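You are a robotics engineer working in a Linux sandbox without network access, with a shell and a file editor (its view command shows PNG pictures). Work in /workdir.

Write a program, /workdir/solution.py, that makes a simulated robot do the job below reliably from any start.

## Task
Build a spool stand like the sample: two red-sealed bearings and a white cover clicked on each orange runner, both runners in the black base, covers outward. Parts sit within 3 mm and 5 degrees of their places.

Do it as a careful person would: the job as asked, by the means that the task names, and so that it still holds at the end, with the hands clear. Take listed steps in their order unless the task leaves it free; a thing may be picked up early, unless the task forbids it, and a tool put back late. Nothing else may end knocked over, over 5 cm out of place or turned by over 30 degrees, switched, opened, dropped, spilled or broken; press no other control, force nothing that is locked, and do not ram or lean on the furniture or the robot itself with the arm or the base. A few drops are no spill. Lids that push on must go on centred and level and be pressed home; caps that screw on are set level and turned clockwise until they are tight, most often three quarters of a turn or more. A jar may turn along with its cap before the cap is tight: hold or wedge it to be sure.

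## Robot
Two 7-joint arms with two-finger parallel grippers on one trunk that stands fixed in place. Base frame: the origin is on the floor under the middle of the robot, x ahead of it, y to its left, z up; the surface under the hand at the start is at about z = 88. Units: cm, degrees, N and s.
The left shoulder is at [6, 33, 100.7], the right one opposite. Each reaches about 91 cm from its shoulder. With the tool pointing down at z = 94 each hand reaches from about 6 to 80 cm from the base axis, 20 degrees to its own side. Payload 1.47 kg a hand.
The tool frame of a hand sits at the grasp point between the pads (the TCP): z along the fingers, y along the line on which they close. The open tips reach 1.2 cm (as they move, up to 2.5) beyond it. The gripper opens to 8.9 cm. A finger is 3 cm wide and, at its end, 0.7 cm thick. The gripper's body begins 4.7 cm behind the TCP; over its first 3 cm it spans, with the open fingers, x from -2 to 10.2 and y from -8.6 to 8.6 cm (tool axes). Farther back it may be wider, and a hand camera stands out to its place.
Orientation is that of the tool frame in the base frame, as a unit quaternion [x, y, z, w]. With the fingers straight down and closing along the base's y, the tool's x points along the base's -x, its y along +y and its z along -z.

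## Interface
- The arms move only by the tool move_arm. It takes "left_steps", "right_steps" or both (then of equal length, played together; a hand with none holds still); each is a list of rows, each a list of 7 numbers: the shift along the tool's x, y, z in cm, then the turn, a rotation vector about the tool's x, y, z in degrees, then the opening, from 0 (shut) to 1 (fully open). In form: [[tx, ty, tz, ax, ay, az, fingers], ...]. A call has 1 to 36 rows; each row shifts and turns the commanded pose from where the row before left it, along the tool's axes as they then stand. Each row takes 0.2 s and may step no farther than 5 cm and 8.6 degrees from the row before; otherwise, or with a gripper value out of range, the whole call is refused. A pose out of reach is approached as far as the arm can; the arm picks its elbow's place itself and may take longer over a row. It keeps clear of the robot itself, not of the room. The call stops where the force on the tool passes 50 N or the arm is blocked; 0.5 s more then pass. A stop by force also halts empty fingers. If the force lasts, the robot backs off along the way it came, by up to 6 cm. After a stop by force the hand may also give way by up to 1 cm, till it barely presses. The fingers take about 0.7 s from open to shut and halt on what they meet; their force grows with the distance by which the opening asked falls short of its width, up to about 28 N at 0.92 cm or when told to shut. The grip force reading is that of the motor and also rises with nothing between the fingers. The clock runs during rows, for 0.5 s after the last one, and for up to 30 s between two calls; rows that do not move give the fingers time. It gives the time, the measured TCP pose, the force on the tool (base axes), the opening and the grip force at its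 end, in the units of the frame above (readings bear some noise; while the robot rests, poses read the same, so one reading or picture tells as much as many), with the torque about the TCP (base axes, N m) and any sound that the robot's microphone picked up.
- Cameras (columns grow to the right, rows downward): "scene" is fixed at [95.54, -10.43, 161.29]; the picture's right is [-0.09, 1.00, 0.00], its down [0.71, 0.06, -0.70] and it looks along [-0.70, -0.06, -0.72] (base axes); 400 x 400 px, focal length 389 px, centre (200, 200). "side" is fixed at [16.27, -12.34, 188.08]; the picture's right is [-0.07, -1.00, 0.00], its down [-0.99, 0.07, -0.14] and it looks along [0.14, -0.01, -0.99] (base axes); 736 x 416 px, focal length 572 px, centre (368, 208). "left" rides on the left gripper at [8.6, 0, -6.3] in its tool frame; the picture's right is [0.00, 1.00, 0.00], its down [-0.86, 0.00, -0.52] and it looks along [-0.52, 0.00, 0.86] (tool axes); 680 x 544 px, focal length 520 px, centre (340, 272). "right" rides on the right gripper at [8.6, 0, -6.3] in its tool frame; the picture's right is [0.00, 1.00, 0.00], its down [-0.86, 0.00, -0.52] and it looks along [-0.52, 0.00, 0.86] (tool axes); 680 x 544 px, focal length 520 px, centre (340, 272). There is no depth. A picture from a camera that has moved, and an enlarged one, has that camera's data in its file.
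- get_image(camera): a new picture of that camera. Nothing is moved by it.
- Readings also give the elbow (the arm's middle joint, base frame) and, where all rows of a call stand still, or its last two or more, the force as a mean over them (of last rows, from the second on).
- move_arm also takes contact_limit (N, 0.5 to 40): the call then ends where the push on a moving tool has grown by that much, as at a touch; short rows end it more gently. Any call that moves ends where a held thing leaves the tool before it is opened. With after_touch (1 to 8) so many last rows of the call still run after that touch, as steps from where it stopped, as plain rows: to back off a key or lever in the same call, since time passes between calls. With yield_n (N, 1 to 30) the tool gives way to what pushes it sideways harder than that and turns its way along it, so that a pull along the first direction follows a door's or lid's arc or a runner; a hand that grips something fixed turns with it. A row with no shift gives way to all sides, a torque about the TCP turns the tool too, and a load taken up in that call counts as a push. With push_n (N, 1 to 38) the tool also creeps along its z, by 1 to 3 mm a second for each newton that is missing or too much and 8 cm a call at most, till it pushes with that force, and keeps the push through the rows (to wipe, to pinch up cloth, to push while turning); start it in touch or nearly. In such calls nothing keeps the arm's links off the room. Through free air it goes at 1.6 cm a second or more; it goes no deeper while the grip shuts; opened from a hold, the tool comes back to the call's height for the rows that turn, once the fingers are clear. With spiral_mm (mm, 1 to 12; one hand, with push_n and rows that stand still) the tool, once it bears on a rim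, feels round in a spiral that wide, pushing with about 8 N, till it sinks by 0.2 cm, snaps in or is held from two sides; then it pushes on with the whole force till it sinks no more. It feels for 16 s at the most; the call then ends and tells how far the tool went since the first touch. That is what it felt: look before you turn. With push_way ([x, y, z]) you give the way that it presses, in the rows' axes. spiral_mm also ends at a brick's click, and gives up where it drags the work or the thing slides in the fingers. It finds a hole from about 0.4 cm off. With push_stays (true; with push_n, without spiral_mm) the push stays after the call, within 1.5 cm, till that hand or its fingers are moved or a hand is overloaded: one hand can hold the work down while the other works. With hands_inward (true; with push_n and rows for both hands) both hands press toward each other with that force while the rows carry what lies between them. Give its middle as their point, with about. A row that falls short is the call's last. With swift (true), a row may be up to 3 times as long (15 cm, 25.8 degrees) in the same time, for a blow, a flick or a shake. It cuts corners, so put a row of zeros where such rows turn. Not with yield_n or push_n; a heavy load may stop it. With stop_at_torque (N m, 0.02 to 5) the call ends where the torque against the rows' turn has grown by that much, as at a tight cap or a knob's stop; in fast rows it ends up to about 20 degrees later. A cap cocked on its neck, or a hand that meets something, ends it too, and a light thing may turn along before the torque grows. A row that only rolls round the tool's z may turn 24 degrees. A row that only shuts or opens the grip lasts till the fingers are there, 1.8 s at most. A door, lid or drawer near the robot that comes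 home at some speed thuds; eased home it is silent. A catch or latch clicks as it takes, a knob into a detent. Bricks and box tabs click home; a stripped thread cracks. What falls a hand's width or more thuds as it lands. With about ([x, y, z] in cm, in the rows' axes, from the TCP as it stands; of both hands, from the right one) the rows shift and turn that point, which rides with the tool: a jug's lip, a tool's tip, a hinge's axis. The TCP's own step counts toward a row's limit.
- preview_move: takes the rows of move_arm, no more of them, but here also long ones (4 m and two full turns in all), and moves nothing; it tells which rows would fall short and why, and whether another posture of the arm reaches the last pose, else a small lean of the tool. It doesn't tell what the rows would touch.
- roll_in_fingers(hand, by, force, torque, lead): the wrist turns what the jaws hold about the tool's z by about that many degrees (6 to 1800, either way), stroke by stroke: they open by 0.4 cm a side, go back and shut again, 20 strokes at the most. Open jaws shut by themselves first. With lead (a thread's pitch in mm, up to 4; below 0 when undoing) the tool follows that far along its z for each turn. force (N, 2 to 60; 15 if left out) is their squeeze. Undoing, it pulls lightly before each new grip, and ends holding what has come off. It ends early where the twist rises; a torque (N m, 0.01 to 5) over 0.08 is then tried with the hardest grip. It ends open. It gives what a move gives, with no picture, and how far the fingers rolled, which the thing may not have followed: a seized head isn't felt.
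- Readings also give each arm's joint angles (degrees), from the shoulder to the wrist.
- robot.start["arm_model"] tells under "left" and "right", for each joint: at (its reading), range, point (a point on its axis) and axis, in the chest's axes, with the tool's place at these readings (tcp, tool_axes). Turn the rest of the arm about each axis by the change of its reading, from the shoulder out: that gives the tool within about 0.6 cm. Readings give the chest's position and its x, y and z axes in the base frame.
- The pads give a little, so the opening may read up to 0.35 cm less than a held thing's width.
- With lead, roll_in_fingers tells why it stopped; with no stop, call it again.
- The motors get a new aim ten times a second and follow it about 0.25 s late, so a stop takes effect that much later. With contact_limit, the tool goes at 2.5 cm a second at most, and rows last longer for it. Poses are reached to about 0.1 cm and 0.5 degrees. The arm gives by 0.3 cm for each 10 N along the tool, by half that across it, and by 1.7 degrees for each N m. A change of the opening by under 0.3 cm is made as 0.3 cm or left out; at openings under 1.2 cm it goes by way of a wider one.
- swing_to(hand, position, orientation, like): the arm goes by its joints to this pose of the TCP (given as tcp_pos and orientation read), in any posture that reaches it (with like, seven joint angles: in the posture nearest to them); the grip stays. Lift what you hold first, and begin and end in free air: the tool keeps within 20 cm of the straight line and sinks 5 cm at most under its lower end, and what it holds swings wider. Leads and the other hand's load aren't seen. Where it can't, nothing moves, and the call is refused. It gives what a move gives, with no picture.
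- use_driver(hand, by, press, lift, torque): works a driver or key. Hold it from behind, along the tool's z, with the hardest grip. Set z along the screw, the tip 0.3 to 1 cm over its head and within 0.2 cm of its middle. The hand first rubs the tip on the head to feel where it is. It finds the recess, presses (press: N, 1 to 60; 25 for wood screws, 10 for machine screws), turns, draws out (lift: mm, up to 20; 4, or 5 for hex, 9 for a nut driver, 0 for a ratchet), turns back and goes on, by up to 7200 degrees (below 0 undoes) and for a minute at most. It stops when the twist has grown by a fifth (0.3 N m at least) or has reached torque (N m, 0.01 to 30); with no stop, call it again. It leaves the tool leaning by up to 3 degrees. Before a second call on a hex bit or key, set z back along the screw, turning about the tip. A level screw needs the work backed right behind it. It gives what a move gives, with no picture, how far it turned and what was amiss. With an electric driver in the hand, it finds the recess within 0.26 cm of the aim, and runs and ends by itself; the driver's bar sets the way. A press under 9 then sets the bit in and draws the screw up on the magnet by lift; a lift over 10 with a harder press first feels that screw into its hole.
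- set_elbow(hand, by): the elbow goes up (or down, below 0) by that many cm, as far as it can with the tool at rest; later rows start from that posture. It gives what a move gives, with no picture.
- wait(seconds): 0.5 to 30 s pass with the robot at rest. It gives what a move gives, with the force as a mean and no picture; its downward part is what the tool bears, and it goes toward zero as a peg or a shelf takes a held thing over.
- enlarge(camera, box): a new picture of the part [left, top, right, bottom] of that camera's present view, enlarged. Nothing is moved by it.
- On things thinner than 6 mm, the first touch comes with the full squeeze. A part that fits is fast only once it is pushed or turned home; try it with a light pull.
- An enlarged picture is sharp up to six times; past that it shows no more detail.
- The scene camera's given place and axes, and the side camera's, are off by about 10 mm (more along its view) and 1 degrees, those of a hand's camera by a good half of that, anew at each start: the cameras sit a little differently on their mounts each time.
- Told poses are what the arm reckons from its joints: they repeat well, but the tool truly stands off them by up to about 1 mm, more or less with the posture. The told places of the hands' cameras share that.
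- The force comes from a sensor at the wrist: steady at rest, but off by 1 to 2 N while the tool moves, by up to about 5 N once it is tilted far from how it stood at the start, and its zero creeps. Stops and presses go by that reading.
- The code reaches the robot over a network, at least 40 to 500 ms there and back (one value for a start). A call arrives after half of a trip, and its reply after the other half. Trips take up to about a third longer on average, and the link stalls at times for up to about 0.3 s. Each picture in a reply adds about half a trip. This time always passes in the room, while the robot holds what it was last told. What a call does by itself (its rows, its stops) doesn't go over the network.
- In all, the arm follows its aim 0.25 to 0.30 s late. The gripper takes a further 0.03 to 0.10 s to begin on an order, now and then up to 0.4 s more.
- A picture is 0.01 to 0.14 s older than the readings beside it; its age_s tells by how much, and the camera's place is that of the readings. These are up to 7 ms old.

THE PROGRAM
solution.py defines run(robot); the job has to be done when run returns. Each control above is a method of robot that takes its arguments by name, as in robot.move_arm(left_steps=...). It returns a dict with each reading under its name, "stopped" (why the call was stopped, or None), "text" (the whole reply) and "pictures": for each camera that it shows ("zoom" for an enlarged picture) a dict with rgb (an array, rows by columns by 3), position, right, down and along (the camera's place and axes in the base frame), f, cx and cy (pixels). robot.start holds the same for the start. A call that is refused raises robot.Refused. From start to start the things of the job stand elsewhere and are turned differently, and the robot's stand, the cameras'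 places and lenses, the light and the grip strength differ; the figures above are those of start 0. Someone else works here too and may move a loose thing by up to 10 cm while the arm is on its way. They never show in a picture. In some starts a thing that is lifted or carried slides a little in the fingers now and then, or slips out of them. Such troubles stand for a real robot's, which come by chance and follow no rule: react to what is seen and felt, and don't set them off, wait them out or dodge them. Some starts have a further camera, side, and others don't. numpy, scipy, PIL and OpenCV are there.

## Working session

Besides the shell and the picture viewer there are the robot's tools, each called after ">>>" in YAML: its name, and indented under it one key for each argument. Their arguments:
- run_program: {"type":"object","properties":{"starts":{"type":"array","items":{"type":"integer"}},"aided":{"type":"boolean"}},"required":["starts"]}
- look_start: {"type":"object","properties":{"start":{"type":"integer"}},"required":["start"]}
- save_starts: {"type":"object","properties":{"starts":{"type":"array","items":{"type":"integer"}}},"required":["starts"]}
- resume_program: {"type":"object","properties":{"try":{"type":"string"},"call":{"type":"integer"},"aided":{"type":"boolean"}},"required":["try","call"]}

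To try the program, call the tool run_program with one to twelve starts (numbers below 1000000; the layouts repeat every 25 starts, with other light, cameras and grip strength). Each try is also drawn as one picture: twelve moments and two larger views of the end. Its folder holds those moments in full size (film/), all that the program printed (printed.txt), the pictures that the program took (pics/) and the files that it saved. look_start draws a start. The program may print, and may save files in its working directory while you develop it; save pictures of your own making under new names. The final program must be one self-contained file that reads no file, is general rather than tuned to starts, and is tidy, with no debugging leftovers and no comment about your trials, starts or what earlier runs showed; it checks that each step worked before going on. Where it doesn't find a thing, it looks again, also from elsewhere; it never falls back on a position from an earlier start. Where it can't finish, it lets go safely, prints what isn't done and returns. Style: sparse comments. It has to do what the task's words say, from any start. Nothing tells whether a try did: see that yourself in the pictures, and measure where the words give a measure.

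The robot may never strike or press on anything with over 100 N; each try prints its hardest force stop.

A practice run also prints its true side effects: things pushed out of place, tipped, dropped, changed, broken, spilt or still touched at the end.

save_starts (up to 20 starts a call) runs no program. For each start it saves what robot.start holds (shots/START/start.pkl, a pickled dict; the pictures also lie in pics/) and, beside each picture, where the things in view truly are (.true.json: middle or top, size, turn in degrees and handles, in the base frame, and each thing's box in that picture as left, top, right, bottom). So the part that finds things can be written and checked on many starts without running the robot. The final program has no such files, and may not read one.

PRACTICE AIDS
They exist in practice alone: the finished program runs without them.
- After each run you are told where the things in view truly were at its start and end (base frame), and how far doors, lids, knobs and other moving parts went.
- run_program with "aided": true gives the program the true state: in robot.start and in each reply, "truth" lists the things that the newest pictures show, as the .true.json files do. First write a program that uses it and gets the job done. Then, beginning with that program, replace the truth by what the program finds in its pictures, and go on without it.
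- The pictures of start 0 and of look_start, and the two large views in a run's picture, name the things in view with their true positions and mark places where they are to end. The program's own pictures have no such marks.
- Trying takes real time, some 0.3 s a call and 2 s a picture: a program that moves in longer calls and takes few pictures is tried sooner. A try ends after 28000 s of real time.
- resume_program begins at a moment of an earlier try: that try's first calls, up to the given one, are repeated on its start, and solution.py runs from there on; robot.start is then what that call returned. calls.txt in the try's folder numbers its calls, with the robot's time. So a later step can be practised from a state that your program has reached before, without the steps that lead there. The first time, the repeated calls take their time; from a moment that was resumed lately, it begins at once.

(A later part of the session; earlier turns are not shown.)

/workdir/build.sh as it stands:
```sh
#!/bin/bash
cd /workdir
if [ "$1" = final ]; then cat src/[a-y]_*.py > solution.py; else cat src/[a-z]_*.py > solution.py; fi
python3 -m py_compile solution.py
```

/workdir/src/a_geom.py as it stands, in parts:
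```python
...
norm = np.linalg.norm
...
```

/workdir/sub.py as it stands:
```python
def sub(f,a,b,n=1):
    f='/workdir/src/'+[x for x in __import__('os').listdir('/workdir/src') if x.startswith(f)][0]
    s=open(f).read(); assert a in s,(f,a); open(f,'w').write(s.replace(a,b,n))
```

```bash
cd /workdir; cat src/e_job.py
```

```text
# ---------------------------------------------------------------- the job

NEEDED = {'runner': 2, 'cover': 2, 'bearing': 4, 'base': 1}
CAMERA = np.array([8.6, 0.0, -6.3])
CAMERA_LEAN = 31.0
CRUISE = 16.0
IN_HAND = (0.5, 0.1, 0.3, 1, 6, 1)
LOOSELY_IN_HAND = (0.5, 0.2, 0.4, 6, 8, 3)
UNCALIBRATED = (3, 3, 1, 1, 1, 30)
BLOCKED = 10.0


class Workshop:
    """Looking, travelling, picking up and putting down."""

    def __init__(self, robot):
        self.link = Link(robot)
        self.arms = [Arm(self.link, side) for side in ('left', 'right')]
        self.parts, self.floor, self.reserved = [], Floorplan(), []
        self.surveys = [(arm, robot.start['pictures'][arm.side], arm.fingers) for arm in self.arms]

    def other(self, arm):
        return self.arms[arm is self.arms[0]]

    def nearest_arm(self, part):
        return min(self.arms, key=lambda arm: norm(part.centre - arm.chain.shoulder))

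    def all(self, kind):
        return [part for part in self.parts if part.kind == kind]

    def relief(self, *without, extra=()):
        return Relief(self.floor, [p.shape.at(p.pose) for p in self.parts if p not in without] + list(extra))

    # -- travelling

    def parking(self, arm):
        return shift(30, arm.chain.shoulder[1] + 2 * arm.sign, TABLE + 26) @ turn(z=180) @ DOWN

    def parked(self, arm):
        return norm((self.parking(arm) - arm.aim)[:3, 3]) < 2

    def park(self, arm):
        if not self.parked(arm):
            self.travel(arm, self.parking(arm), alone=False)

    def travel(self, arm, goal, alone=True, settle=0):
        """Up, across and down to the goal, no higher than what stands in the way demands."""
        if alone:
            self.park(self.other(arm))
        first, last = self.route(arm, goal, (6, 8, 10, 13, CRUISE))
        near = norm((goal - arm.aim)[:3, 3]) < 4 and norm(rotvec(inv(arm.aim) @ goal)) < 15
        awkward = not near and arm.chain.prospect(arm.joints, self.legs(arm, first, last, goal))[0] > 0
        if awkward:
            first, last = self.route(arm, goal, (13, CRUISE))
        if norm(first - arm.aim) > 0.2:
            arm.move(first)
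        if awkward:
            self.cross_in_stages(arm, last, goal)
        if norm(last - goal) < 0.7:
            return arm.move(goal, settle=settle)
        arm.move(last)
        arm.approach(goal, settle=settle)

    def cross_in_stages(self, arm, last, goal):
        """Changes the arm's posture as often on the way as it takes to keep the elbow in."""
        for _ in range(8):
            way, crossing = self.legs(arm, arm.aim, last, goal), arm.way_to(last, 4)
            arm.prepare_for(way)
            cost, easy = arm.chain.prospect(arm.joints, way)
            if not cost or len(crossing) <= 2:
                return
            stage = crossing[np.clip(easy - 2, 2, len(crossing) - 1)]
            arm.move(stage if arm.keeps_in(stage) else last @ turn(z=-lean_and_roll(inv(arm.aim) @ last)[1]))

    def route(self, arm, goal, heights):
        """The two ends of the lowest free crossing."""
        if self.floor.edge is None:
            return arm.aim, goal
        relief = self.relief(arm.load)
        carried = apply(arm.hold, arm.load.shape.points) if arm.load else np.zeros((0, 3))
        for height in heights:
            first, last = (self.lifted(arm, pose, TABLE + height) for pose in (arm.aim, goal))
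            if relief.passable(arm.way_to(last, 2, first), arm.opening, carried):
                break
        return first, last

    def legs(self, arm, first, last, goal):
        """The way to the goal, and on down to the work that usually follows."""
        work = raised(goal, -min(goal[2, 3] - TABLE - 3, 9) * (goal[2, 3] < TABLE + CRUISE))
        return arm.way_to(last, 4, first) + straight_way(last, work, 4)[1:]

    def lifted(self, arm, pose, height):
        """The pose at no less than this height, drawn in where the arm would not reach it."""
        pose = raised(pose, max(height - pose[2, 3], 0))
        inward = (arm.chain.shoulder - pose[:3, 3])[:2]
        while not arm.reaches(pose, 0.8) and norm((arm.chain.shoulder - pose[:3, 3])[:2]) > 20:
            pose = shift(*(0.5 * inward / norm(inward))) @ pose
        return pose

    def effort(self, arm, tool, opening, relief, approach=4.0):
        """The cost of working at this pose: strain of the arm and nearness to other things."""
        above = tool @ shift(z=-approach)
        if not (arm.reaches(tool) and arm.reaches(above)):
            return np.inf
        crowding = max(relief.crowding(tool, opening), relief.crowding(above, opening))
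        return crowding + arm.chain.strain(tool) + arm.wariness(tool)

    # -- looking

    def view(self, arm, box=None, of_load=False):
        if box is None:
            picture = self.link('get_image', camera=arm.side)['pictures'][arm.side]
        else:
            picture = self.link('enlarge', camera=arm.side, box=box)['pictures']['zoom']
        blockers = arm.fingers + self.other(arm).fingers
        if arm.load and not of_load:
            blockers += arm.load.shape.at(arm.pose @ arm.hold).plain()
        view = View(picture, arm.correction, blockers, arm.wood)
        arm.wood[2] = view.wood[2]
        return view

    def box_around(self, arm, point):
        camera, half = Camera(arm.lens, arm.pose @ arm.mount @ arm.correction, arm.fingers), np.array([125, 100])
        middle = np.clip(camera.project(point), half, camera.size - half)
        return [int(side) for side in (*(middle - half), *(middle + half))]

    def overhead(self, x, y, lean=0):
        """The hand's pose that has its camera high over this place, looking down."""
        return shift(x, y, TABLE + 42) @ turn(y=-lean - CAMERA_LEAN) @ turn(z=180) @ DOWN @ shift(*-CAMERA)

    def survey(self, arm, places):
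        for x, y, lean in places:
            self.travel(arm, self.lifted(arm, self.overhead(x, y, lean), 0), settle=2)
            self.surveys.append((arm, self.view(arm).picture, arm.fingers))

    def take_stock(self, calibrated=False):
        """Finds the parts, and the room between them, in the survey pictures."""
        self.floor, sightings = Floorplan(), []
        for arm in self.arms:
            arm.wood = wood_tone(picture for owner, picture, _ in self.surveys if owner is arm)
        for arm, picture, fingers in self.surveys:
            view = View(picture, arm.correction, fingers, arm.wood)
            fits = detect_loose(view, arm.table, ON_TABLE if calibrated else UNCALIBRATED)
            self.floor.carve(view, [fit.shape.at(fit.pose) for _, fit in fits], arm.table)
            sightings += [(fit.score * np.sqrt(fit.count), Part(kind, self.resting(fit.pose))) for kind, fit in fits]
        self.parts = []
        for _, part in sorted(sightings, key=lambda sighting: -sighting[0]):
            fresh = all(norm(part.centre - known.centre) > (2.1 if 'bearing' in (part.kind, known.kind) else 3.5)
                        for known in self.parts)
            if fresh and (not calibrated or len(self.all(part.kind)) < NEEDED[part.kind]):
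                self.parts.append(part)
        return len(self.parts) == sum(NEEDED.values())

    def resting(self, pose):
        return shift(*pose[:2, 3], TABLE) @ turn(z=heading(pose[:3, 0]))

    def explore(self):
        self.take_stock()
        edge, self.floor.edge = self.floor.edge or 35.0, None
        self.park(self.arms[0])
        for arm, y in zip(self.arms[::-1], (-25, 10)):
            self.survey(arm, [(max(edge + 11, 36), y, 0), (min(edge + 26, 70), y, 0)])
        self.take_stock()
        for arm in self.arms:
            self.calibrate(arm)
        for ahead, lean in ((8, 0), (22, 15), (15, -10)):
            if self.take_stock(calibrated=True):
                return
            for arm, ys in zip(self.arms, ((24, 0), (-12, -34))):
                self.survey(arm, [(max(self.floor.edge + ahead, 36), y, lean) for y in ys])
        if not self.take_stock(calibrated=True):
            raise Trouble('not all parts were found')

    def feel_table(self, arm, near):
        relief = self.relief()
        spots = [near[:2] + step for step in itertools.product(range(-15, 16, 3), repeat=2)]
        tools = [(0.1 * norm(spot - near[:2]) + max(5 - relief.room(spot), 0),
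                  shift(*spot, TABLE + tip_reach(1.5)) @ turn(z=heading(spot - arm.chain.shoulder[:2]) + 180) @ DOWN)
                 for spot in spots]
        tool, _ = cheapest((cost, lambda tool=tool: self.effort(arm, tool, 1.5, relief), tool) for cost, tool in tools)
        arm.set_opening(1.5)
        self.travel(arm, raised(tool, 1.2))
        if arm.move(raised(tool, -1.2), pace=0.1, touch=3)['stopped']:
            arm.table = arm.pose[2, 3] - tip_reach(arm.opening) + 0.03 * arm.read('wrist_force')[2]
        arm.back_off(4)
        arm.set_opening(FULL_OPENING)

    def calibrate(self, arm):
        """Works out how the hand's camera sits on its mount, by circling a part."""
        middle = np.array([self.floor.edge + 12, 12 * arm.sign - 4])
        targets = sorted(self.all('runner') + self.all('cover'), key=lambda part: norm(part.centre[:2] - middle))
        self.feel_table(arm, middle)
        for target in targets[:3]:
            outward, views = heading(target.centre - arm.chain.shoulder), []
            for yaw, height, offset in ((-125, 13, (2, 2)), (-60, 16, (1, -3)), (0, 11.5, (2, 0)),
                                        (60, 13, (4, 2)), (125, 16, (3, -2))):
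                tool = shift(*target.centre[:2], TABLE + height) @ turn(z=outward + 180 + yaw) @ DOWN
                self.travel(arm, self.lifted(arm, tool @ shift(*-np.array(offset)), 0), settle=3)
                views.append(self.view(arm))
            if self.solve_camera(arm, views):
                return
        raise Trouble(f'the {arm.side} camera could not be calibrated')

    def solve_camera(self, arm, views):
        correction = np.eye(4)
        for freedom, scatter, unused in ((UNCALIBRATED, 4.0, 'bearing'), ((1, 1, 0.2, 0.2, 0.2, 10), 1.5, None)):
            fits = []
            for view in views:
                view.pose = view.told @ correction
                fits += [fit for kind, fit in detect_loose(view, arm.table, freedom) if kind != unused]
            groups = [group for group in grouped(fits, scatter) if len(group) > 1]
            if max(map(len, groups), default=0) < 3:
                return False
            correction, miss = camera_correction(groups, arm.table)
        arm.correction = correction
        return miss < 1.8 and max(map(len, groups)) >= 4

    def neighbours(self, part, load):
        return [other for other in self.parts
                if other not in (part, load) and not other.lost and norm(other.centre - part.centre) < 45]

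    def risk_of_drop(self, arm, tool, relief):
        """A cost on holding the load near the table's edge or over other things."""
        if not arm.load:
            return 0
        centre = apply(tool @ arm.hold, arm.load.shape.centre)
        return np.clip(self.floor.edge + 6 - centre[0], 0, 4.5) ** 2 / 3 + max(4 - relief.room(centre), 0) / 4

    def look_pose(self, arm, tool, part):
        """A pose, turned like `tool`, from which the part is seen past the fingers and what they hold."""
        relief, shape = self.relief(arm.load), part.shape
        hand = finger_shape(arm.opening)
        if arm.load:
            hand += arm.load.shape.at(arm.hold)
        near = [other.shape.at(other.pose) for other in self.neighbours(part, arm.load)
                if norm(other.centre - part.centre) < 10]
        wide = arm.load is not None and arm.load.kind != 'bearing'
        aside = (8.5 if part.kind == 'base' else 7.0) if wide else 0
        depth = 13.0 if part.kind == 'base' else 7.5 if part.kind == 'bearing' and not arm.load else 11.0
        ahead = -1.5 if wide else 1.2
        centred = frame(tool[:3, :3], part.centre)

        def rest(pose):
            hidden = 1 - Camera(arm.lens, pose @ arm.mount, sum(near, hand.at(pose))).share_seen(shape, part.pose)
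            return (self.effort(arm, pose, arm.opening, relief, 0) + self.risk_of_drop(arm, pose, relief)
                    + 10 * hidden + 8 * ramp(hidden, 0.3, 0.5))

        sideways = (-aside, aside, 2 - aside, aside - 2) if wide else (0, -3, 3)
        options = [(abs(x) / 2 + (z - depth) / 3 + abs(abs(y) - aside) / 2, centred @ shift(-ahead - x, -y, -z))
                   for x in (0, -2, 2, 4) for y in sideways for z in (depth, depth + 3)]
        pose, _ = cheapest((first, functools.partial(rest, pose), pose) for first, pose in options)
        return self.lifted(arm, options[0][1], 0) if pose is None else pose

    def sight(self, arm, view, part):
        """Updates the part's pose from the picture; False if it is not in it."""
        freedom, others = ANYHOW if part.fallen else ON_TABLE, self.neighbours(part, arm.load)
        fits = []
        if not part.lost:
            near = [other.shape.at(other.pose).plain() for other in others if norm(other.centre - part.centre) < 10]
            fits = [self.refit(view.behind(near), part, freedom, arm.table)]
        if not (fits and fits[0].convincing(0.5) and shows_right_face(view, part, fits[0].pose)):
            known = [piece.shape.at(pose) for other in others for piece, pose in other.pieces
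                     if set(piece.colours) & set(part.colours)]
            fits = [fit for rest in part.rests for fit in detect(view, part, arm.table, freedom, rest, known)
                    if self.may_be(part, fit.pose, others) and shows_right_face(view, part, fit.pose)]
        if fits:
            best = max(fits, key=lambda fit: fit.score - abs(part.shape.lowest(fit.pose) - arm.table) / 30)
            part.pose, part.lost = best.pose, False
        return bool(fits)

    def refit(self, view, part, freedom, table):
        """In doubt the part is taken to lie flat on the table, unless another pose fits clearly better."""
        def fitted(guess, limits):
            first = best_fit(view, part.shape, [guess], limits, search=part.search)
            return restarted(first, part.search / 2, limits, np.eye(3), part.search / 5)

        fit = fitted(part.pose, part.limited(freedom))
        if fit.pose[2, 2] < 0.9 or (fit.score > 0.8 and not part.fallen):
            return fit
        flat = fitted(part.shape.laid(fit.pose, table), part.limited(FLUSH))
        as_good = flat.merit() > (0.95 if part.fallen else 1) * fit.merit() and flat.count > 0.8 * fit.count
        return flat if as_good else fit

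    def may_be(self, part, pose, others):
        """Rules out the sample, and other parts of the same kind."""
        centre = apply(pose, SHAPES[part.kind].centre)
        twins = [apply(place, SHAPES[part.kind].centre)
                 for other in others for piece, place in other.pieces if piece.kind == part.kind]
        return self.floor.height(centre) < 3 and all(norm(centre - twin) > 1.5 for twin in twins)

    def inspect(self, arm, tool, part):
        """Measures the part from close by; returns the picture, or None if the part had moved."""
        before = part.pose
        self.travel(arm, self.look_pose(arm, tool, part), settle=2)
        view = self.view(arm)
        if not self.sight(arm, view, part):
            part.fallen |= part.elusive
            part.lost = part.elusive = True
            self.search(arm, part)
            return None
        part.elusive = False
        if part.fallen and part.kind == 'cover':
            part.pose = with_true_face(view, part.pose)
        if part.fallen and not part.askew:
            part.settle(arm.table)
            if not part.fallen:
                self.sight(arm, view, part)
        moved = inv(before) @ part.pose
        return view if norm(moved[:3, 3]) < 1.5 and (part.kind == 'bearing' or norm(rotvec(moved)) < 10) else None

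    def views_around(self, arm, part):
        x, y = part.centre[:2]
        for dx, dy, lean in ((0, 0, 0), (-6, 10, 0), (6, -10, 0), (-8, 0, 20), (8, 14, 0), (-10, -14, 0)):
            place = np.clip(x + dx, 34, self.floor.edge + 32), np.clip(y + dy, -34, 34)
            self.travel(arm, self.lifted(arm, raised(self.overhead(*place, lean), -6), 0), settle=2)
            yield self.view(arm)

    def slanting_views(self, arm, part):
        """Views in which a bearing on its rim would show its seal; each search takes them somewhere else."""
        relief, outward = self.relief(), heading(part.centre - arm.chain.shoulder)
        place = part.centre + apply(turn(z=100 * part.searches), (12 * (part.searches % 3 > 0), 0, 0))
        for yaw in np.array([-130, -70, -10, 50, 110]) + part.searches * 23 % 60:
            tool = shift(*place[:2], TABLE + CRUISE) @ turn(z=outward + 180 + yaw) @ DOWN @ shift(x=11)
            if self.effort(arm, tool, arm.opening, relief, 0) < BLOCKED:
                self.travel(arm, tool, settle=2)
                yield self.view(arm)

    def search(self, arm, part):
        slanting = self.slanting_views(arm, part) if part.kind == 'bearing' and part.fallen else ()
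        for view in itertools.chain(self.views_around(arm, part), slanting):
            if self.sight(arm, view, part):
                part.searches = 0
                for other in self.parts:
                    if other.lost and not other.fallen:
                        self.sight(arm, view, other)
                return
        part.fallen, part.searches = True, part.searches + 1
        raise Trouble(f'a {part.kind} cannot be found')

    def measure_hold(self, arm):
        """Measures where the held part sits in the fingers."""
        part = arm.load
        small = part.kind == 'bearing'
        tool = arm.pose
        guess = tool @ arm.hold
        view = self.view(arm, self.box_around(arm, part.centre) if small else None, of_load=True)
        freedom = part.limited(LOOSELY_IN_HAND if part.fallen else IN_HAND)
        fit = max((best_fit(view, part.shape, [guess], freedom, tool[:3, :3], search)
                   for search in (0.15 if small else 0.4, 0)), key=Fit.merit)
        if fit.score < 0.7:
            slides = [shift(x, 0, z) for x in (-0.8, -0.4, 0, 0.4, 0.8) for z in (0, 0.4)] + [turn(x=-8), turn(x=8)]
            wider = best_fit(view, part.shape, [tool @ slide @ arm.hold for slide in slides],
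                             2 * part.limited(LOOSELY_IN_HAND), tool[:3, :3], 0.25 if small else 0.8)
            fit = wider if wider.merit() > 1.1 * fit.merit() else fit
        if fit.score < 0.45:
            raise Trouble(f'the {part.kind} cannot be made out in the fingers')
        arm.hold, part.pose = inv(tool) @ fit.pose, fit.pose

    # -- picking up and putting down

    def pick(self, arm, part, grip):
        arm.set_opening(max(grip.opening, 0 if part.kind == 'bearing' else 6))
        if not self.inspect(arm, part.pose @ grip.tool, part):
            raise Trouble(f'a {part.kind} has moved')
        arm.set_opening(grip.opening)
        tool = part.pose @ grip.tool
        try:
            arm.move(tool @ shift(z=-5))
            arm.approach(tool, settle=1)
            arm.take(part, inv(grip.tool), grip.width)
        except Hindered:
            part.lost = True
            raise
        arm.move(self.lifted(arm, arm.aim, arm.aim[2, 3] + 2.5), pace=1.2)

    def put_down(self, arm, pose, measured=True):
        part = arm.load
        self.travel(arm, raised(pose, 2.5) @ inv(arm.hold), settle=2)
        if measured:
            self.measure_hold(arm)
            arm.move(raised(pose, 1.2) @ inv(arm.hold))
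        arm.move(raised(pose, -0.4) @ inv(arm.hold), pace=0.2, touch=3)
        arm.release()
        part.pose, part.fallen = pose, False
        arm.back_off(4)

    def put_aside(self, arm):
        """Lays what the hand holds on the nearest free spot."""
        part = arm.load
        roll = min((0, 180, 50, -50), key=lambda roll: (turn(x=roll) @ inv(arm.hold))[2, 2])
        part.pose = part.shape.laid(part.pose, arm.table, roll)
        relief = self.relief(part, extra=self.reserved)

        def effort(pose):
            room = relief.room(apply(pose, part.shape.points)).min()
            return self.effort(arm, pose @ inv(arm.hold), arm.opening + 1, relief) + max(3.5 - room, 0)

        options = [(norm((pose - part.pose)[:3, 3]) / 10 + max(self.floor.edge + 10 - pose[0, 3], 0) / 3, pose)
                   for pose in relief.free_poses(part, 2.5 if roll % 180 else 1.5, range(0, 360, 45))]
        pose, _ = cheapest((cost, lambda pose=pose: effort(pose), pose) for cost, pose in options)
        if pose is None:
            raise Trouble(f'there is no room for the {part.kind}')
        self.put_down(arm, pose, measured=False)
        part.lost = part.fallen = True

    def retreat(self, far):
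        """Takes the hands up from whatever they were at; if `far`, empty ones start afresh from their parking."""
        for arm in self.arms:
            with contextlib.suppress(Trouble):
                arm.check_load()
                if arm.pose[2, 3] < TABLE + 6:
                    arm.move(self.lifted(arm, arm.aim, TABLE + 7), pace=1.5)
                if far and not arm.load:
                    self.park(arm)

    def let_go(self, arm):
        """Sets down what the hand still holds, on a free spot if possible, and parks."""
        with contextlib.suppress(Trouble):
            if arm.load:
                self.put_aside(arm)
        with contextlib.suppress(Trouble):
            if arm.load:
                arm.move(raised(arm.aim, TABLE - arm.aim[2, 3]), pace=0.4, touch=3)
                arm.release()
                arm.back_off(6)
        with contextlib.suppress(Trouble):
            self.park(arm)

    def takes(self, arm, part, leans=(0,)):
        """The grips with which this hand can take the part, each with its cost, best first."""
        def cost(grip):
            tool = part.pose @ grip.tool
            closing = relief.crowding(tool, grip.width) if part.askew and part.kind == 'bearing' else 0
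            return grip.cost + self.effort(arm, tool, grip.opening, relief) + closing

        relief = self.relief(part)
        costed = [(cost(grip), grip) for grip in grips_for(part, leans)]
        return sorted((take for take in costed if take[0] < BLOCKED), key=lambda take: take[0])

    def any_takes(self, part):
        """Where there seems to be no grip, looks again: the room beside the part may not have been seen yet."""
        arm = self.nearest_arm(part)
        takes = self.leaning_takes(part)
        if not takes and arm.chain.slack(frame(DOWN[:3, :3], part.centre)) > -5:
            for view in itertools.islice(self.views_around(arm, part), 3):
                from_close_by = copy.copy(part)
                if self.sight(arm, view, part):
                    if norm((part.centre - from_close_by.centre)[:2]) < 0.8:
                        part.pose = from_close_by.pose
                    self.floor.carve(view, [p.shape.at(p.pose) for p in self.parts if not p.lost], arm.table)
            takes = self.leaning_takes(part)
        return takes

    def leaning_takes(self, part):
        """Like `takes`, for both hands, leaning the hand as far as is needed to reach the part."""
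        found = []
        for arm in self.arms:
            for lean in (0, 12, 22, 32, 42):
                takes = self.takes(arm, part, {lean, -lean})
                found += [(cost, arm, grip) for cost, grip in takes[:4]]
                if takes:
                    break
        return found

    def best_move(self, part, takes, near, suits, enough=np.inf):
        """The best free pose to carry the part to: within reach of the arms in `near`, and as it `suits`."""
        relief = self.relief(part, extra=self.reserved)
        lying = inv(part.pose)

        def estimate(pose):
            centre = apply(pose, SHAPES[part.kind].centre)
            stretch = sum(max(norm((centre - arm.chain.shoulder)[:2]) - 61, 0) for arm in near)
            to_edge = max(self.floor.edge + 9 - centre[0], 0)
            swing = abs(heading((pose @ lying)[:3, 0]))
            return norm(centre - part.centre) / 25 + swing / 250 + stretch / 4 + to_edge / 8

        def carry(pose):
            return min(((cost + self.effort(arm, pose @ grip.tool, grip.opening, relief), arm, grip)
                        for cost, arm, grip in takes), key=lambda way: way[0])

        def rest(pose):
            cost = suits(pose, relief)
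            return cost if cost == np.inf else cost + carry(pose)[0]

        yaws = range(0, 360, 90 if part.kind == 'bearing' else 30)
        pose, cost = cheapest(((estimate(pose), lambda pose=pose: rest(pose), pose)
                               for pose in relief.free_poses(part, 1.5, yaws)), enough) if takes else (None, np.inf)
        return None if pose is None or carry(pose)[0] > BLOCKED + 2 else (*carry(pose)[1:], pose)

    def relocate(self, part, near, suits, enough=np.inf):
        move = self.best_move(part, self.any_takes(part), near, suits, enough)
        if move:
            arm, grip, pose = move
            self.pick(arm, part, grip)
            self.put_down(arm, pose)
        return bool(move)

    def topple(self, part):
        """Tips over a bearing that stands on its rim, by brushing across its top."""
        relief, options = self.relief(part), []
        for arm, side, flip, rise in itertools.product(self.arms, (-90, 90), (0, 180), (0.55, 0.8)):
            top = shift(*part.centre + rise * UP) @ turn(z=heading(part.pose[:3, 2]) + side)
            stroke = [top @ shift(y=y, z=tip_reach(0)) @ turn(z=flip) @ DOWN for y in (-2.0, -0.8, 0.4)]
            cost = max(self.effort(arm, tool, 0.0, relief) for tool in stroke) + self.parked(arm) + rise
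            options.append((cost + max(3 - relief.room(apply(top, (0, 2.5, 0))), 0), arm, stroke))
        cost, arm, stroke = min(options, key=lambda option: option[0])
        if cost > BLOCKED:
            return self.slide_free(part)
        arm.set_opening(0)
        self.travel(arm, raised(stroke[0], 2.5))
        part.fall()
        arm.approach(stroke[0])
        arm.move(stroke[-1], pace=0.3, touch=4)
        arm.move(raised(arm.aim, 4))

    def drag(self, arm, part, way):
        """Slides a part along the table by pressing on it with the shut fingers."""
        relief = self.relief(part)
        top = np.r_[part.centre[:2], apply(part.pose, part.shape.points)[:, 2].max()]
        outward = heading(top - arm.chain.shoulder)
        tips = [shift(*(top + 0.4 * way / norm(way))) @ turn(z=yaw) @ DOWN for yaw in range(0, 360, 15)]
        tips += [shift(*top) @ turn(z=outward + 180) @ DOWN @ turn(y=lean) @ shift(x=1.5) for lean in range(15, 56, 5)]

        def effort(tool):
            return sum(self.effort(arm, pose, 0.0, relief) for pose in (tool, shift(*way) @ tool))

        tools = [tip @ shift(z=-tip_reach(0)) for tip in tips]
        tool, _ = cheapest(((angle_between(tool[:3, 2], -UP) / 4, functools.partial(effort, tool), tool)
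                            for tool in tools), 2 * BLOCKED)
        if tool is None or relief.crowding(tool, 0.0) > BLOCKED:
            raise Trouble(f'the {part.kind} is out of reach')
        arm.set_opening(0)
        local = inv(part.pose) @ tool
        if not self.inspect(arm, tool, part):
            raise Trouble(f'the {part.kind} has moved')
        tool = part.pose @ local
        self.travel(arm, raised(tool, 1.5))
        arm.move(raised(tool, -1.2), pace=0.15, touch=3)
        arm.move(raised(shift(*way), -0.25) @ arm.aim, pace=0.6)
        arm.move(raised(arm.aim, 4))
        part.pose, part.lost = shift(*way) @ part.pose, True

    def slide_free(self, part):
        """Slides a part that is hemmed in to where it has more room; where that did not help, its neighbour."""
        near = self.neighbours(part, None)
        gaps = [cdist(part.outline, other.outline).min() for other in near]
        part.dragged = not part.dragged
        if not part.dragged and min(gaps, default=np.inf) < 2.5:
            part.lost, part = True, near[np.argmin(gaps)]
        arm, relief, outline = self.nearest_arm(part), self.relief(part), part.outline

        def cost(way):
            swept = outline + np.linspace((0, 0), way[:2], 12)[:, None]
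            rooms = relief.room(swept)
            blocked = relief.buried(level(np.vstack(swept), part.shape.lowest(part.pose) + 0.4), 0).mean()
            stretch = max(norm((part.centre + way - arm.chain.shoulder)[:2]) - 61, 0)
            return norm(way) / 10 + 30 * (np.mean(rooms < 0.2) + 2 * blocked) + max(3 - rooms[-1].min(), 0) + stretch / 4

        ways = level(np.vstack([circle((0, 0), distance, 12) for distance in (3, 6, 10)]), 0)
        self.drag(arm, part, min(ways, key=cost))
```

```bash
cd /workdir; cat > p.py <<'EOF'
from sub import sub
sub('e', """            return norm(way) / 10 + 30 * (np.mean(rooms < 0.2) + 2 * blocked) + max(3 - rooms[-1].min(), 0) + stretch / 4
""", """            rubbing = 6 * norm(way) * (np.mean(rooms < 0.2) + 2 * blocked)
            return norm(way) / 10 + rubbing + max(3 - rooms[-1].min(), 0) + stretch / 4
""")
EOF
python3 p.py && ./build.sh && python3 t24.py 2>&1 | tail -30; cat src/z_dev.py
```

```text
(-1.5, 3.1, 0.8) True []
(1.8, 3.1, 0.8) True []
(3.9, 1.0, 0.8) True []
(-3.9, 0.7, 0.8) True []
(1.5, 1, 1.6) True [(np.float64(0.5), 'left', array([0., 0.]), 0), (np.float64(0.6), 'left', array([ 0., -0.]), 0)]
(0, -0.9, 0.8) True [(np.float64(2.0), 'right', array([-0., -1.]), 0), (np.float64(2.0), 'left', array([-0., -1.]), 0)]
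(0, 3.1, 0.8)
   drag left [0. 3. 0.]
(-1.5, 3.1, 0.8)
   drag left [0. 3. 0.]
(3.7, 1.4, 0.8)
   drag right [ 3.  -5.2  0. ]
(3.9, 1.0, 0.8)
   drag right [-0. -3.  0.]
(-3.9, 0.7, 0.8)
   drag left [-0. -3.  0.]
(0, -0.9, 0.8)
   drag left [-0. -3.  0.]
(0, 2.5, 1.9) True True
   topple start left [0.  0.5 7.4]
(3.2, 2.4, 1.9) True True
   topple start right [5.2 2.4 7.4]
(1.5, 2.4, 1.9) True True
   topple start left [1.8 0.4 7.4]
(0, 7, 1.1) True True
   topple start left [1.3 5.5 6.6]
[ 49.  -3. 104.] [ 61.  11. 104.] 
[ 49.   5. 104.] [ 59.   1. 104.] [ 65.  19. 104.] [ 55.  23. 104.] 
[ 43. -14. 104.] [ 59.  -3. 104.] [ 53.   6. 104.] 
[ 49.  -5. 104.] [ 60.  11. 104.] 


# ---- development hooks
import pickle, time, sys, traceback
np.set_printoptions(suppress=True, precision=2, linewidth=200)
_log = open('log.txt', 'w'); _views = []; _fits = []; _print = print
def print(*a):
    _print(*a, file=_log, flush=True)
    if str(a[0]).startswith(('Setback', 'Not', 'Done')): _print(*a)
def _f(T): return f"({T[0,3]:.2f},{T[1,3]:.2f},{T[2,3]:.2f} y{heading(T[:3,0]):.1f} t{angle_between(T[:3,2],UP):.1f})"
def _d(a):
    if isinstance(a, Arm): return a.side[0].upper()
    if isinstance(a, Part): return a.kind + _f(a.pose)
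    if isinstance(a, Grip): return f'grip(w{a.width:.2f} lean{a.lean} x{a.tool[0,3]:.1f})'
    if isinstance(a, np.ndarray) and a.shape == (4, 4): return _f(a)
    return a if isinstance(a, str) else ''
_call = Link.__call__; _n = [0]; _over = [-99]; _chains = {}
def _c(self, control, **k):
    r = _call(self, control, **k); _n[0] += 1
    if control in ('move_arm', 'swing_to', 'set_elbow'):
        for h in ('left', 'right'):
            if h + '_steps' in k or k.get('hand') == h:
                ex = {a: v for a, v in r.items() if not a.startswith(('left', 'right', 'chest', 'stopped')) and a not in ('text', 'pictures', 'truth', 'time', 'stops so far')}
                st = r['stopped'] or ''
                st = 'TOUCH' if 'as much as was asked' in st else st[:130]
                T = frame(Rotation.from_quat(r[h+'_orientation']).as_matrix(), r[h+'_tcp_pos']); j = r[h+'_joint angles']
                _over[0] = max(_over[0], _chains[h].overhang(np.array(j)) if h == 'right' else -99)
                if any('leant' in a or 'touch' in a for a in ex): _print('LEANT', _n[0], ex)
                print(f"      #{_n[0]} {r['time']} {control[:5]} {h[0]} {_f(T)} F{r[h+'_wrist_force']} w{r[h+'_grip_width']} j7={j[6]:.0f} e{r[h+'_elbow'][1]:.0f},{r[h+'_elbow'][2]:.0f}", k.get('contact_limit', k.get('push_n', '')), st, ex or '')
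                if not r['stopped'] and any(w in r['text'] for w in ('short', 'commanded')): print('      TEXT', [l[:260] for l in r['text'].split('\n') if 'short' in l or 'commanded' in l or 'reach' in l])
    if 'truth' in r and r['truth'] and control in ('get_image',): _truth[0] = r['truth']
    return r
_truth = [None]
Link.__call__ = _c
def _wrap(cls, name):
    fn = getattr(cls, name)
    def w(self, *a, **k):
        print('>', name, *[_d(x) for x in a]); out = fn(self, *a, **k)
        if name in ('calibrate',): print('  cam', a[0].correction[:3, 3], rotvec(a[0].correction), 'table', round(a[0].table, 3))
        if name == 'take_stock': print('  edge', self.floor.edge, *[_d(p) for p in self.parts]); cv2.imwrite('floor.png', np.uint8(np.minimum(self.relief().heights * 16, 255))[::-1, ::-1])
        return out
    setattr(cls, name, w)
for _m in 'take_stock calibrate pick put_down drag search mount click_cover find put_aside hand_over place_base stand_up bring_near turn_over straighten topple free_ends slide_free'.split():
    if hasattr(Builder, _m): _wrap(Builder, _m)
_view = Workshop.view
def _v(self, arm, *a, **k):
    v = _view(self, arm, *a, **k); v.n = _n[0]; return v
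Workshop.view = _v
_best = best_fit
def best_fit(view, shape, guesses, *a, **k):
    fit = _best(view, shape, guesses, *a, **k); who = sys._getframe(1).f_code.co_name.replace('fitted', 'refit')
    if who != 'detect' and hasattr(view, 'n'):
        d = inv(guesses[0]) @ fit.pose
        print(f'    fit#{view.n} {who} {_f(fit.pose)} d{d[:3,3]}{rotvec(d)} s{fit.score:.2f} n{fit.count}')
        im = cv2.cvtColor(np.asarray(view.picture['rgb'], np.uint8), cv2.COLOR_RGB2BGR)
        for u in view.project(apply(fit.pose, visible_edges(view, shape, fit.pose)[0])): cv2.circle(im, tuple(int(x) for x in np.rint(u)), 1, (255, 0, 0), -1)
        if fit.count:
            for u in fit.targets: cv2.circle(im, tuple(int(x) for x in np.rint(u)), 1, (0, 255, 0), -1)
        cv2.imwrite(f'fit{view.n:04d}.jpg', im, [1, 88])
        _fits.append(dict(n=view.n, who=who, pic={**view.picture, 'rgb': cv2.imencode('.png', np.asarray(view.picture['rgb'], np.uint8))[1]}, pose=view.pose, wood=view.wood, blockers=(view.blockers.solids,), shape=(shape.solids, shape.marks), guesses=guesses, a=a, k=k, out=fit.pose))
    return fit
_restarted = restarted
def restarted(fit, distance, *a):
    out = _restarted(fit, distance, *a)
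    if distance != 0.2 and out.score > fit.score + 0.05: print(f'    restart s{fit.score:.2f} -> s{out.score:.2f} {_f(out.pose)}')
    return out
_sits = Builder.sits
def _s(self, view, holder, seat, item):
    out = _sits(self, view, holder, seat, item); print('    sits', seat, out, *_last); _last.clear(); return out
Builder.sits = _s
_last = []; _init = Fit.__init__
def _i(self, view, shape, guess, *a, **k):
    _init(self, view, shape, guess, *a, **k)
    if sys._getframe(1).f_code.co_name == 'sits':
        d = inv(guess) @ self.pose; _last.append(f's{self.score:.2f} n{self.count} d{apply(d, shape.centre) - shape.centre}{norm(rotvec(d)):.1f}')
Fit.__init__ = _i
def _judge(truth):
    T = truth['things'] if isinstance(truth, dict) else truth
    by = lambda n: [t for t in T if t['name'] == n]
    if not by('stand base'): return _print('JUDGE no base')
    b = by('stand base')[0]; B = inv(shift(*b['centre'][:2], 88) @ turn(z=b['yaw'])); out = []
    for n, want in (('runner', (0, 2.05, 2.77)), ('runner cover', (0, 3.1, 3.34)), ('red-sealed bearing', (4.215, 2.15, 4.45))):
        out.append([round(float(norm(abs(apply(B, t['centre'])) - want)), 2) for t in by(n)])
    _print('JUDGE', out)
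import os
_start = int(os.getcwd().split('start')[-1]) if 'start' in os.getcwd() else 0
_rng = np.random.default_rng(_start); _held = {}
_drops = {'fastened': 1 + _start % 9, 'cover': int(_rng.integers(1, 8)), 'bearing': int(_rng.integers(1, 14)), 'runner': int(_rng.integers(1, 5)), 'base': int(_rng.integers(1, 5))} if 1000 <= _start < 2000 else {}
_move = Arm.move
def _m(self, *a, **k):
    out = _move(self, *a, **k)
    if self.load:
        key = 'fastened' if self.load.fastened else self.load.kind
        _held[key] = _held.get(key, 0) + 1
        if _held[key] == _drops.get(key):
            print('FORCED', key, _d(self.load)); o = self.asked_opening
            self.set_opening(self.opening + 1.5); self.set_opening(o); self.check_load()
    return out
Arm.move = _m
_explore = Workshop.explore
def _e(self):
    _explore(self)
    if 3000 <= _start < 4000:
        part = min(self.all('runner' if _start % 2 else 'cover'), key=lambda p: norm(p.centre[:2] - (45, 0)))
        aside = self.put_aside
        def mirrored(arm):
            arm.hold = arm.hold @ shift(z=PLATE) @ turn(y=180); aside(arm)
        self.put_aside = mirrored
        for _ in range(3):
            try:
                if not part.lost: self.turn_over(part)
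            except Trouble as t: print('Setback in flip', t)
        del self.put_aside
        print('FORCED flip done')
Workshop.explore = _e
_run = run
def run(robot):
    _chains.update(right=Chain(robot.start, 'right'), left=Chain(robot.start, 'left'))
    try:
        _run(robot)
        r = robot.get_image(camera='scene')
        if 'truth' in r: _judge(r['truth'])
    except Exception: print('Not: crash', traceback.format_exc()[-330:])
    finally: pickle.dump(_fits[-60:], open('fits.pkl', 'wb')); _print('calls', _n[0], 'cpu', round(time.process_time()), 'overhang', round(_over[0], 1))
_mount = Builder.mount; _misplaced = [0]
def _mm(self, arm, holder, seat, spin=0):
    if 5000 <= _start < 6000 and arm.load.kind == 'bearing' and _misplaced[0] < 3 and _rng.random() < 0.6:
        _misplaced[0] += 1
        place = shift(_rng.uniform(-4, 4), _rng.uniform(0.5, 3.5), 2.35) @ turn(z=spin)
        self.aim_at(arm, holder, place @ inv(arm.hold))
        self.travel(arm, holder.pose @ place @ inv(arm.hold), settle=2)
        print('FORCED on runner', place[:2, 3], list(holder.mounted)); o = arm.asked_opening
        arm.set_opening(arm.opening + 1.5)
        load, arm.load = arm.load, None
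        arm.move(raised(arm.aim, 2)); arm.load = load; arm.set_opening(o); arm.check_load()
    return _mount(self, arm, holder, seat, spin)
Builder.mount = _mm
```

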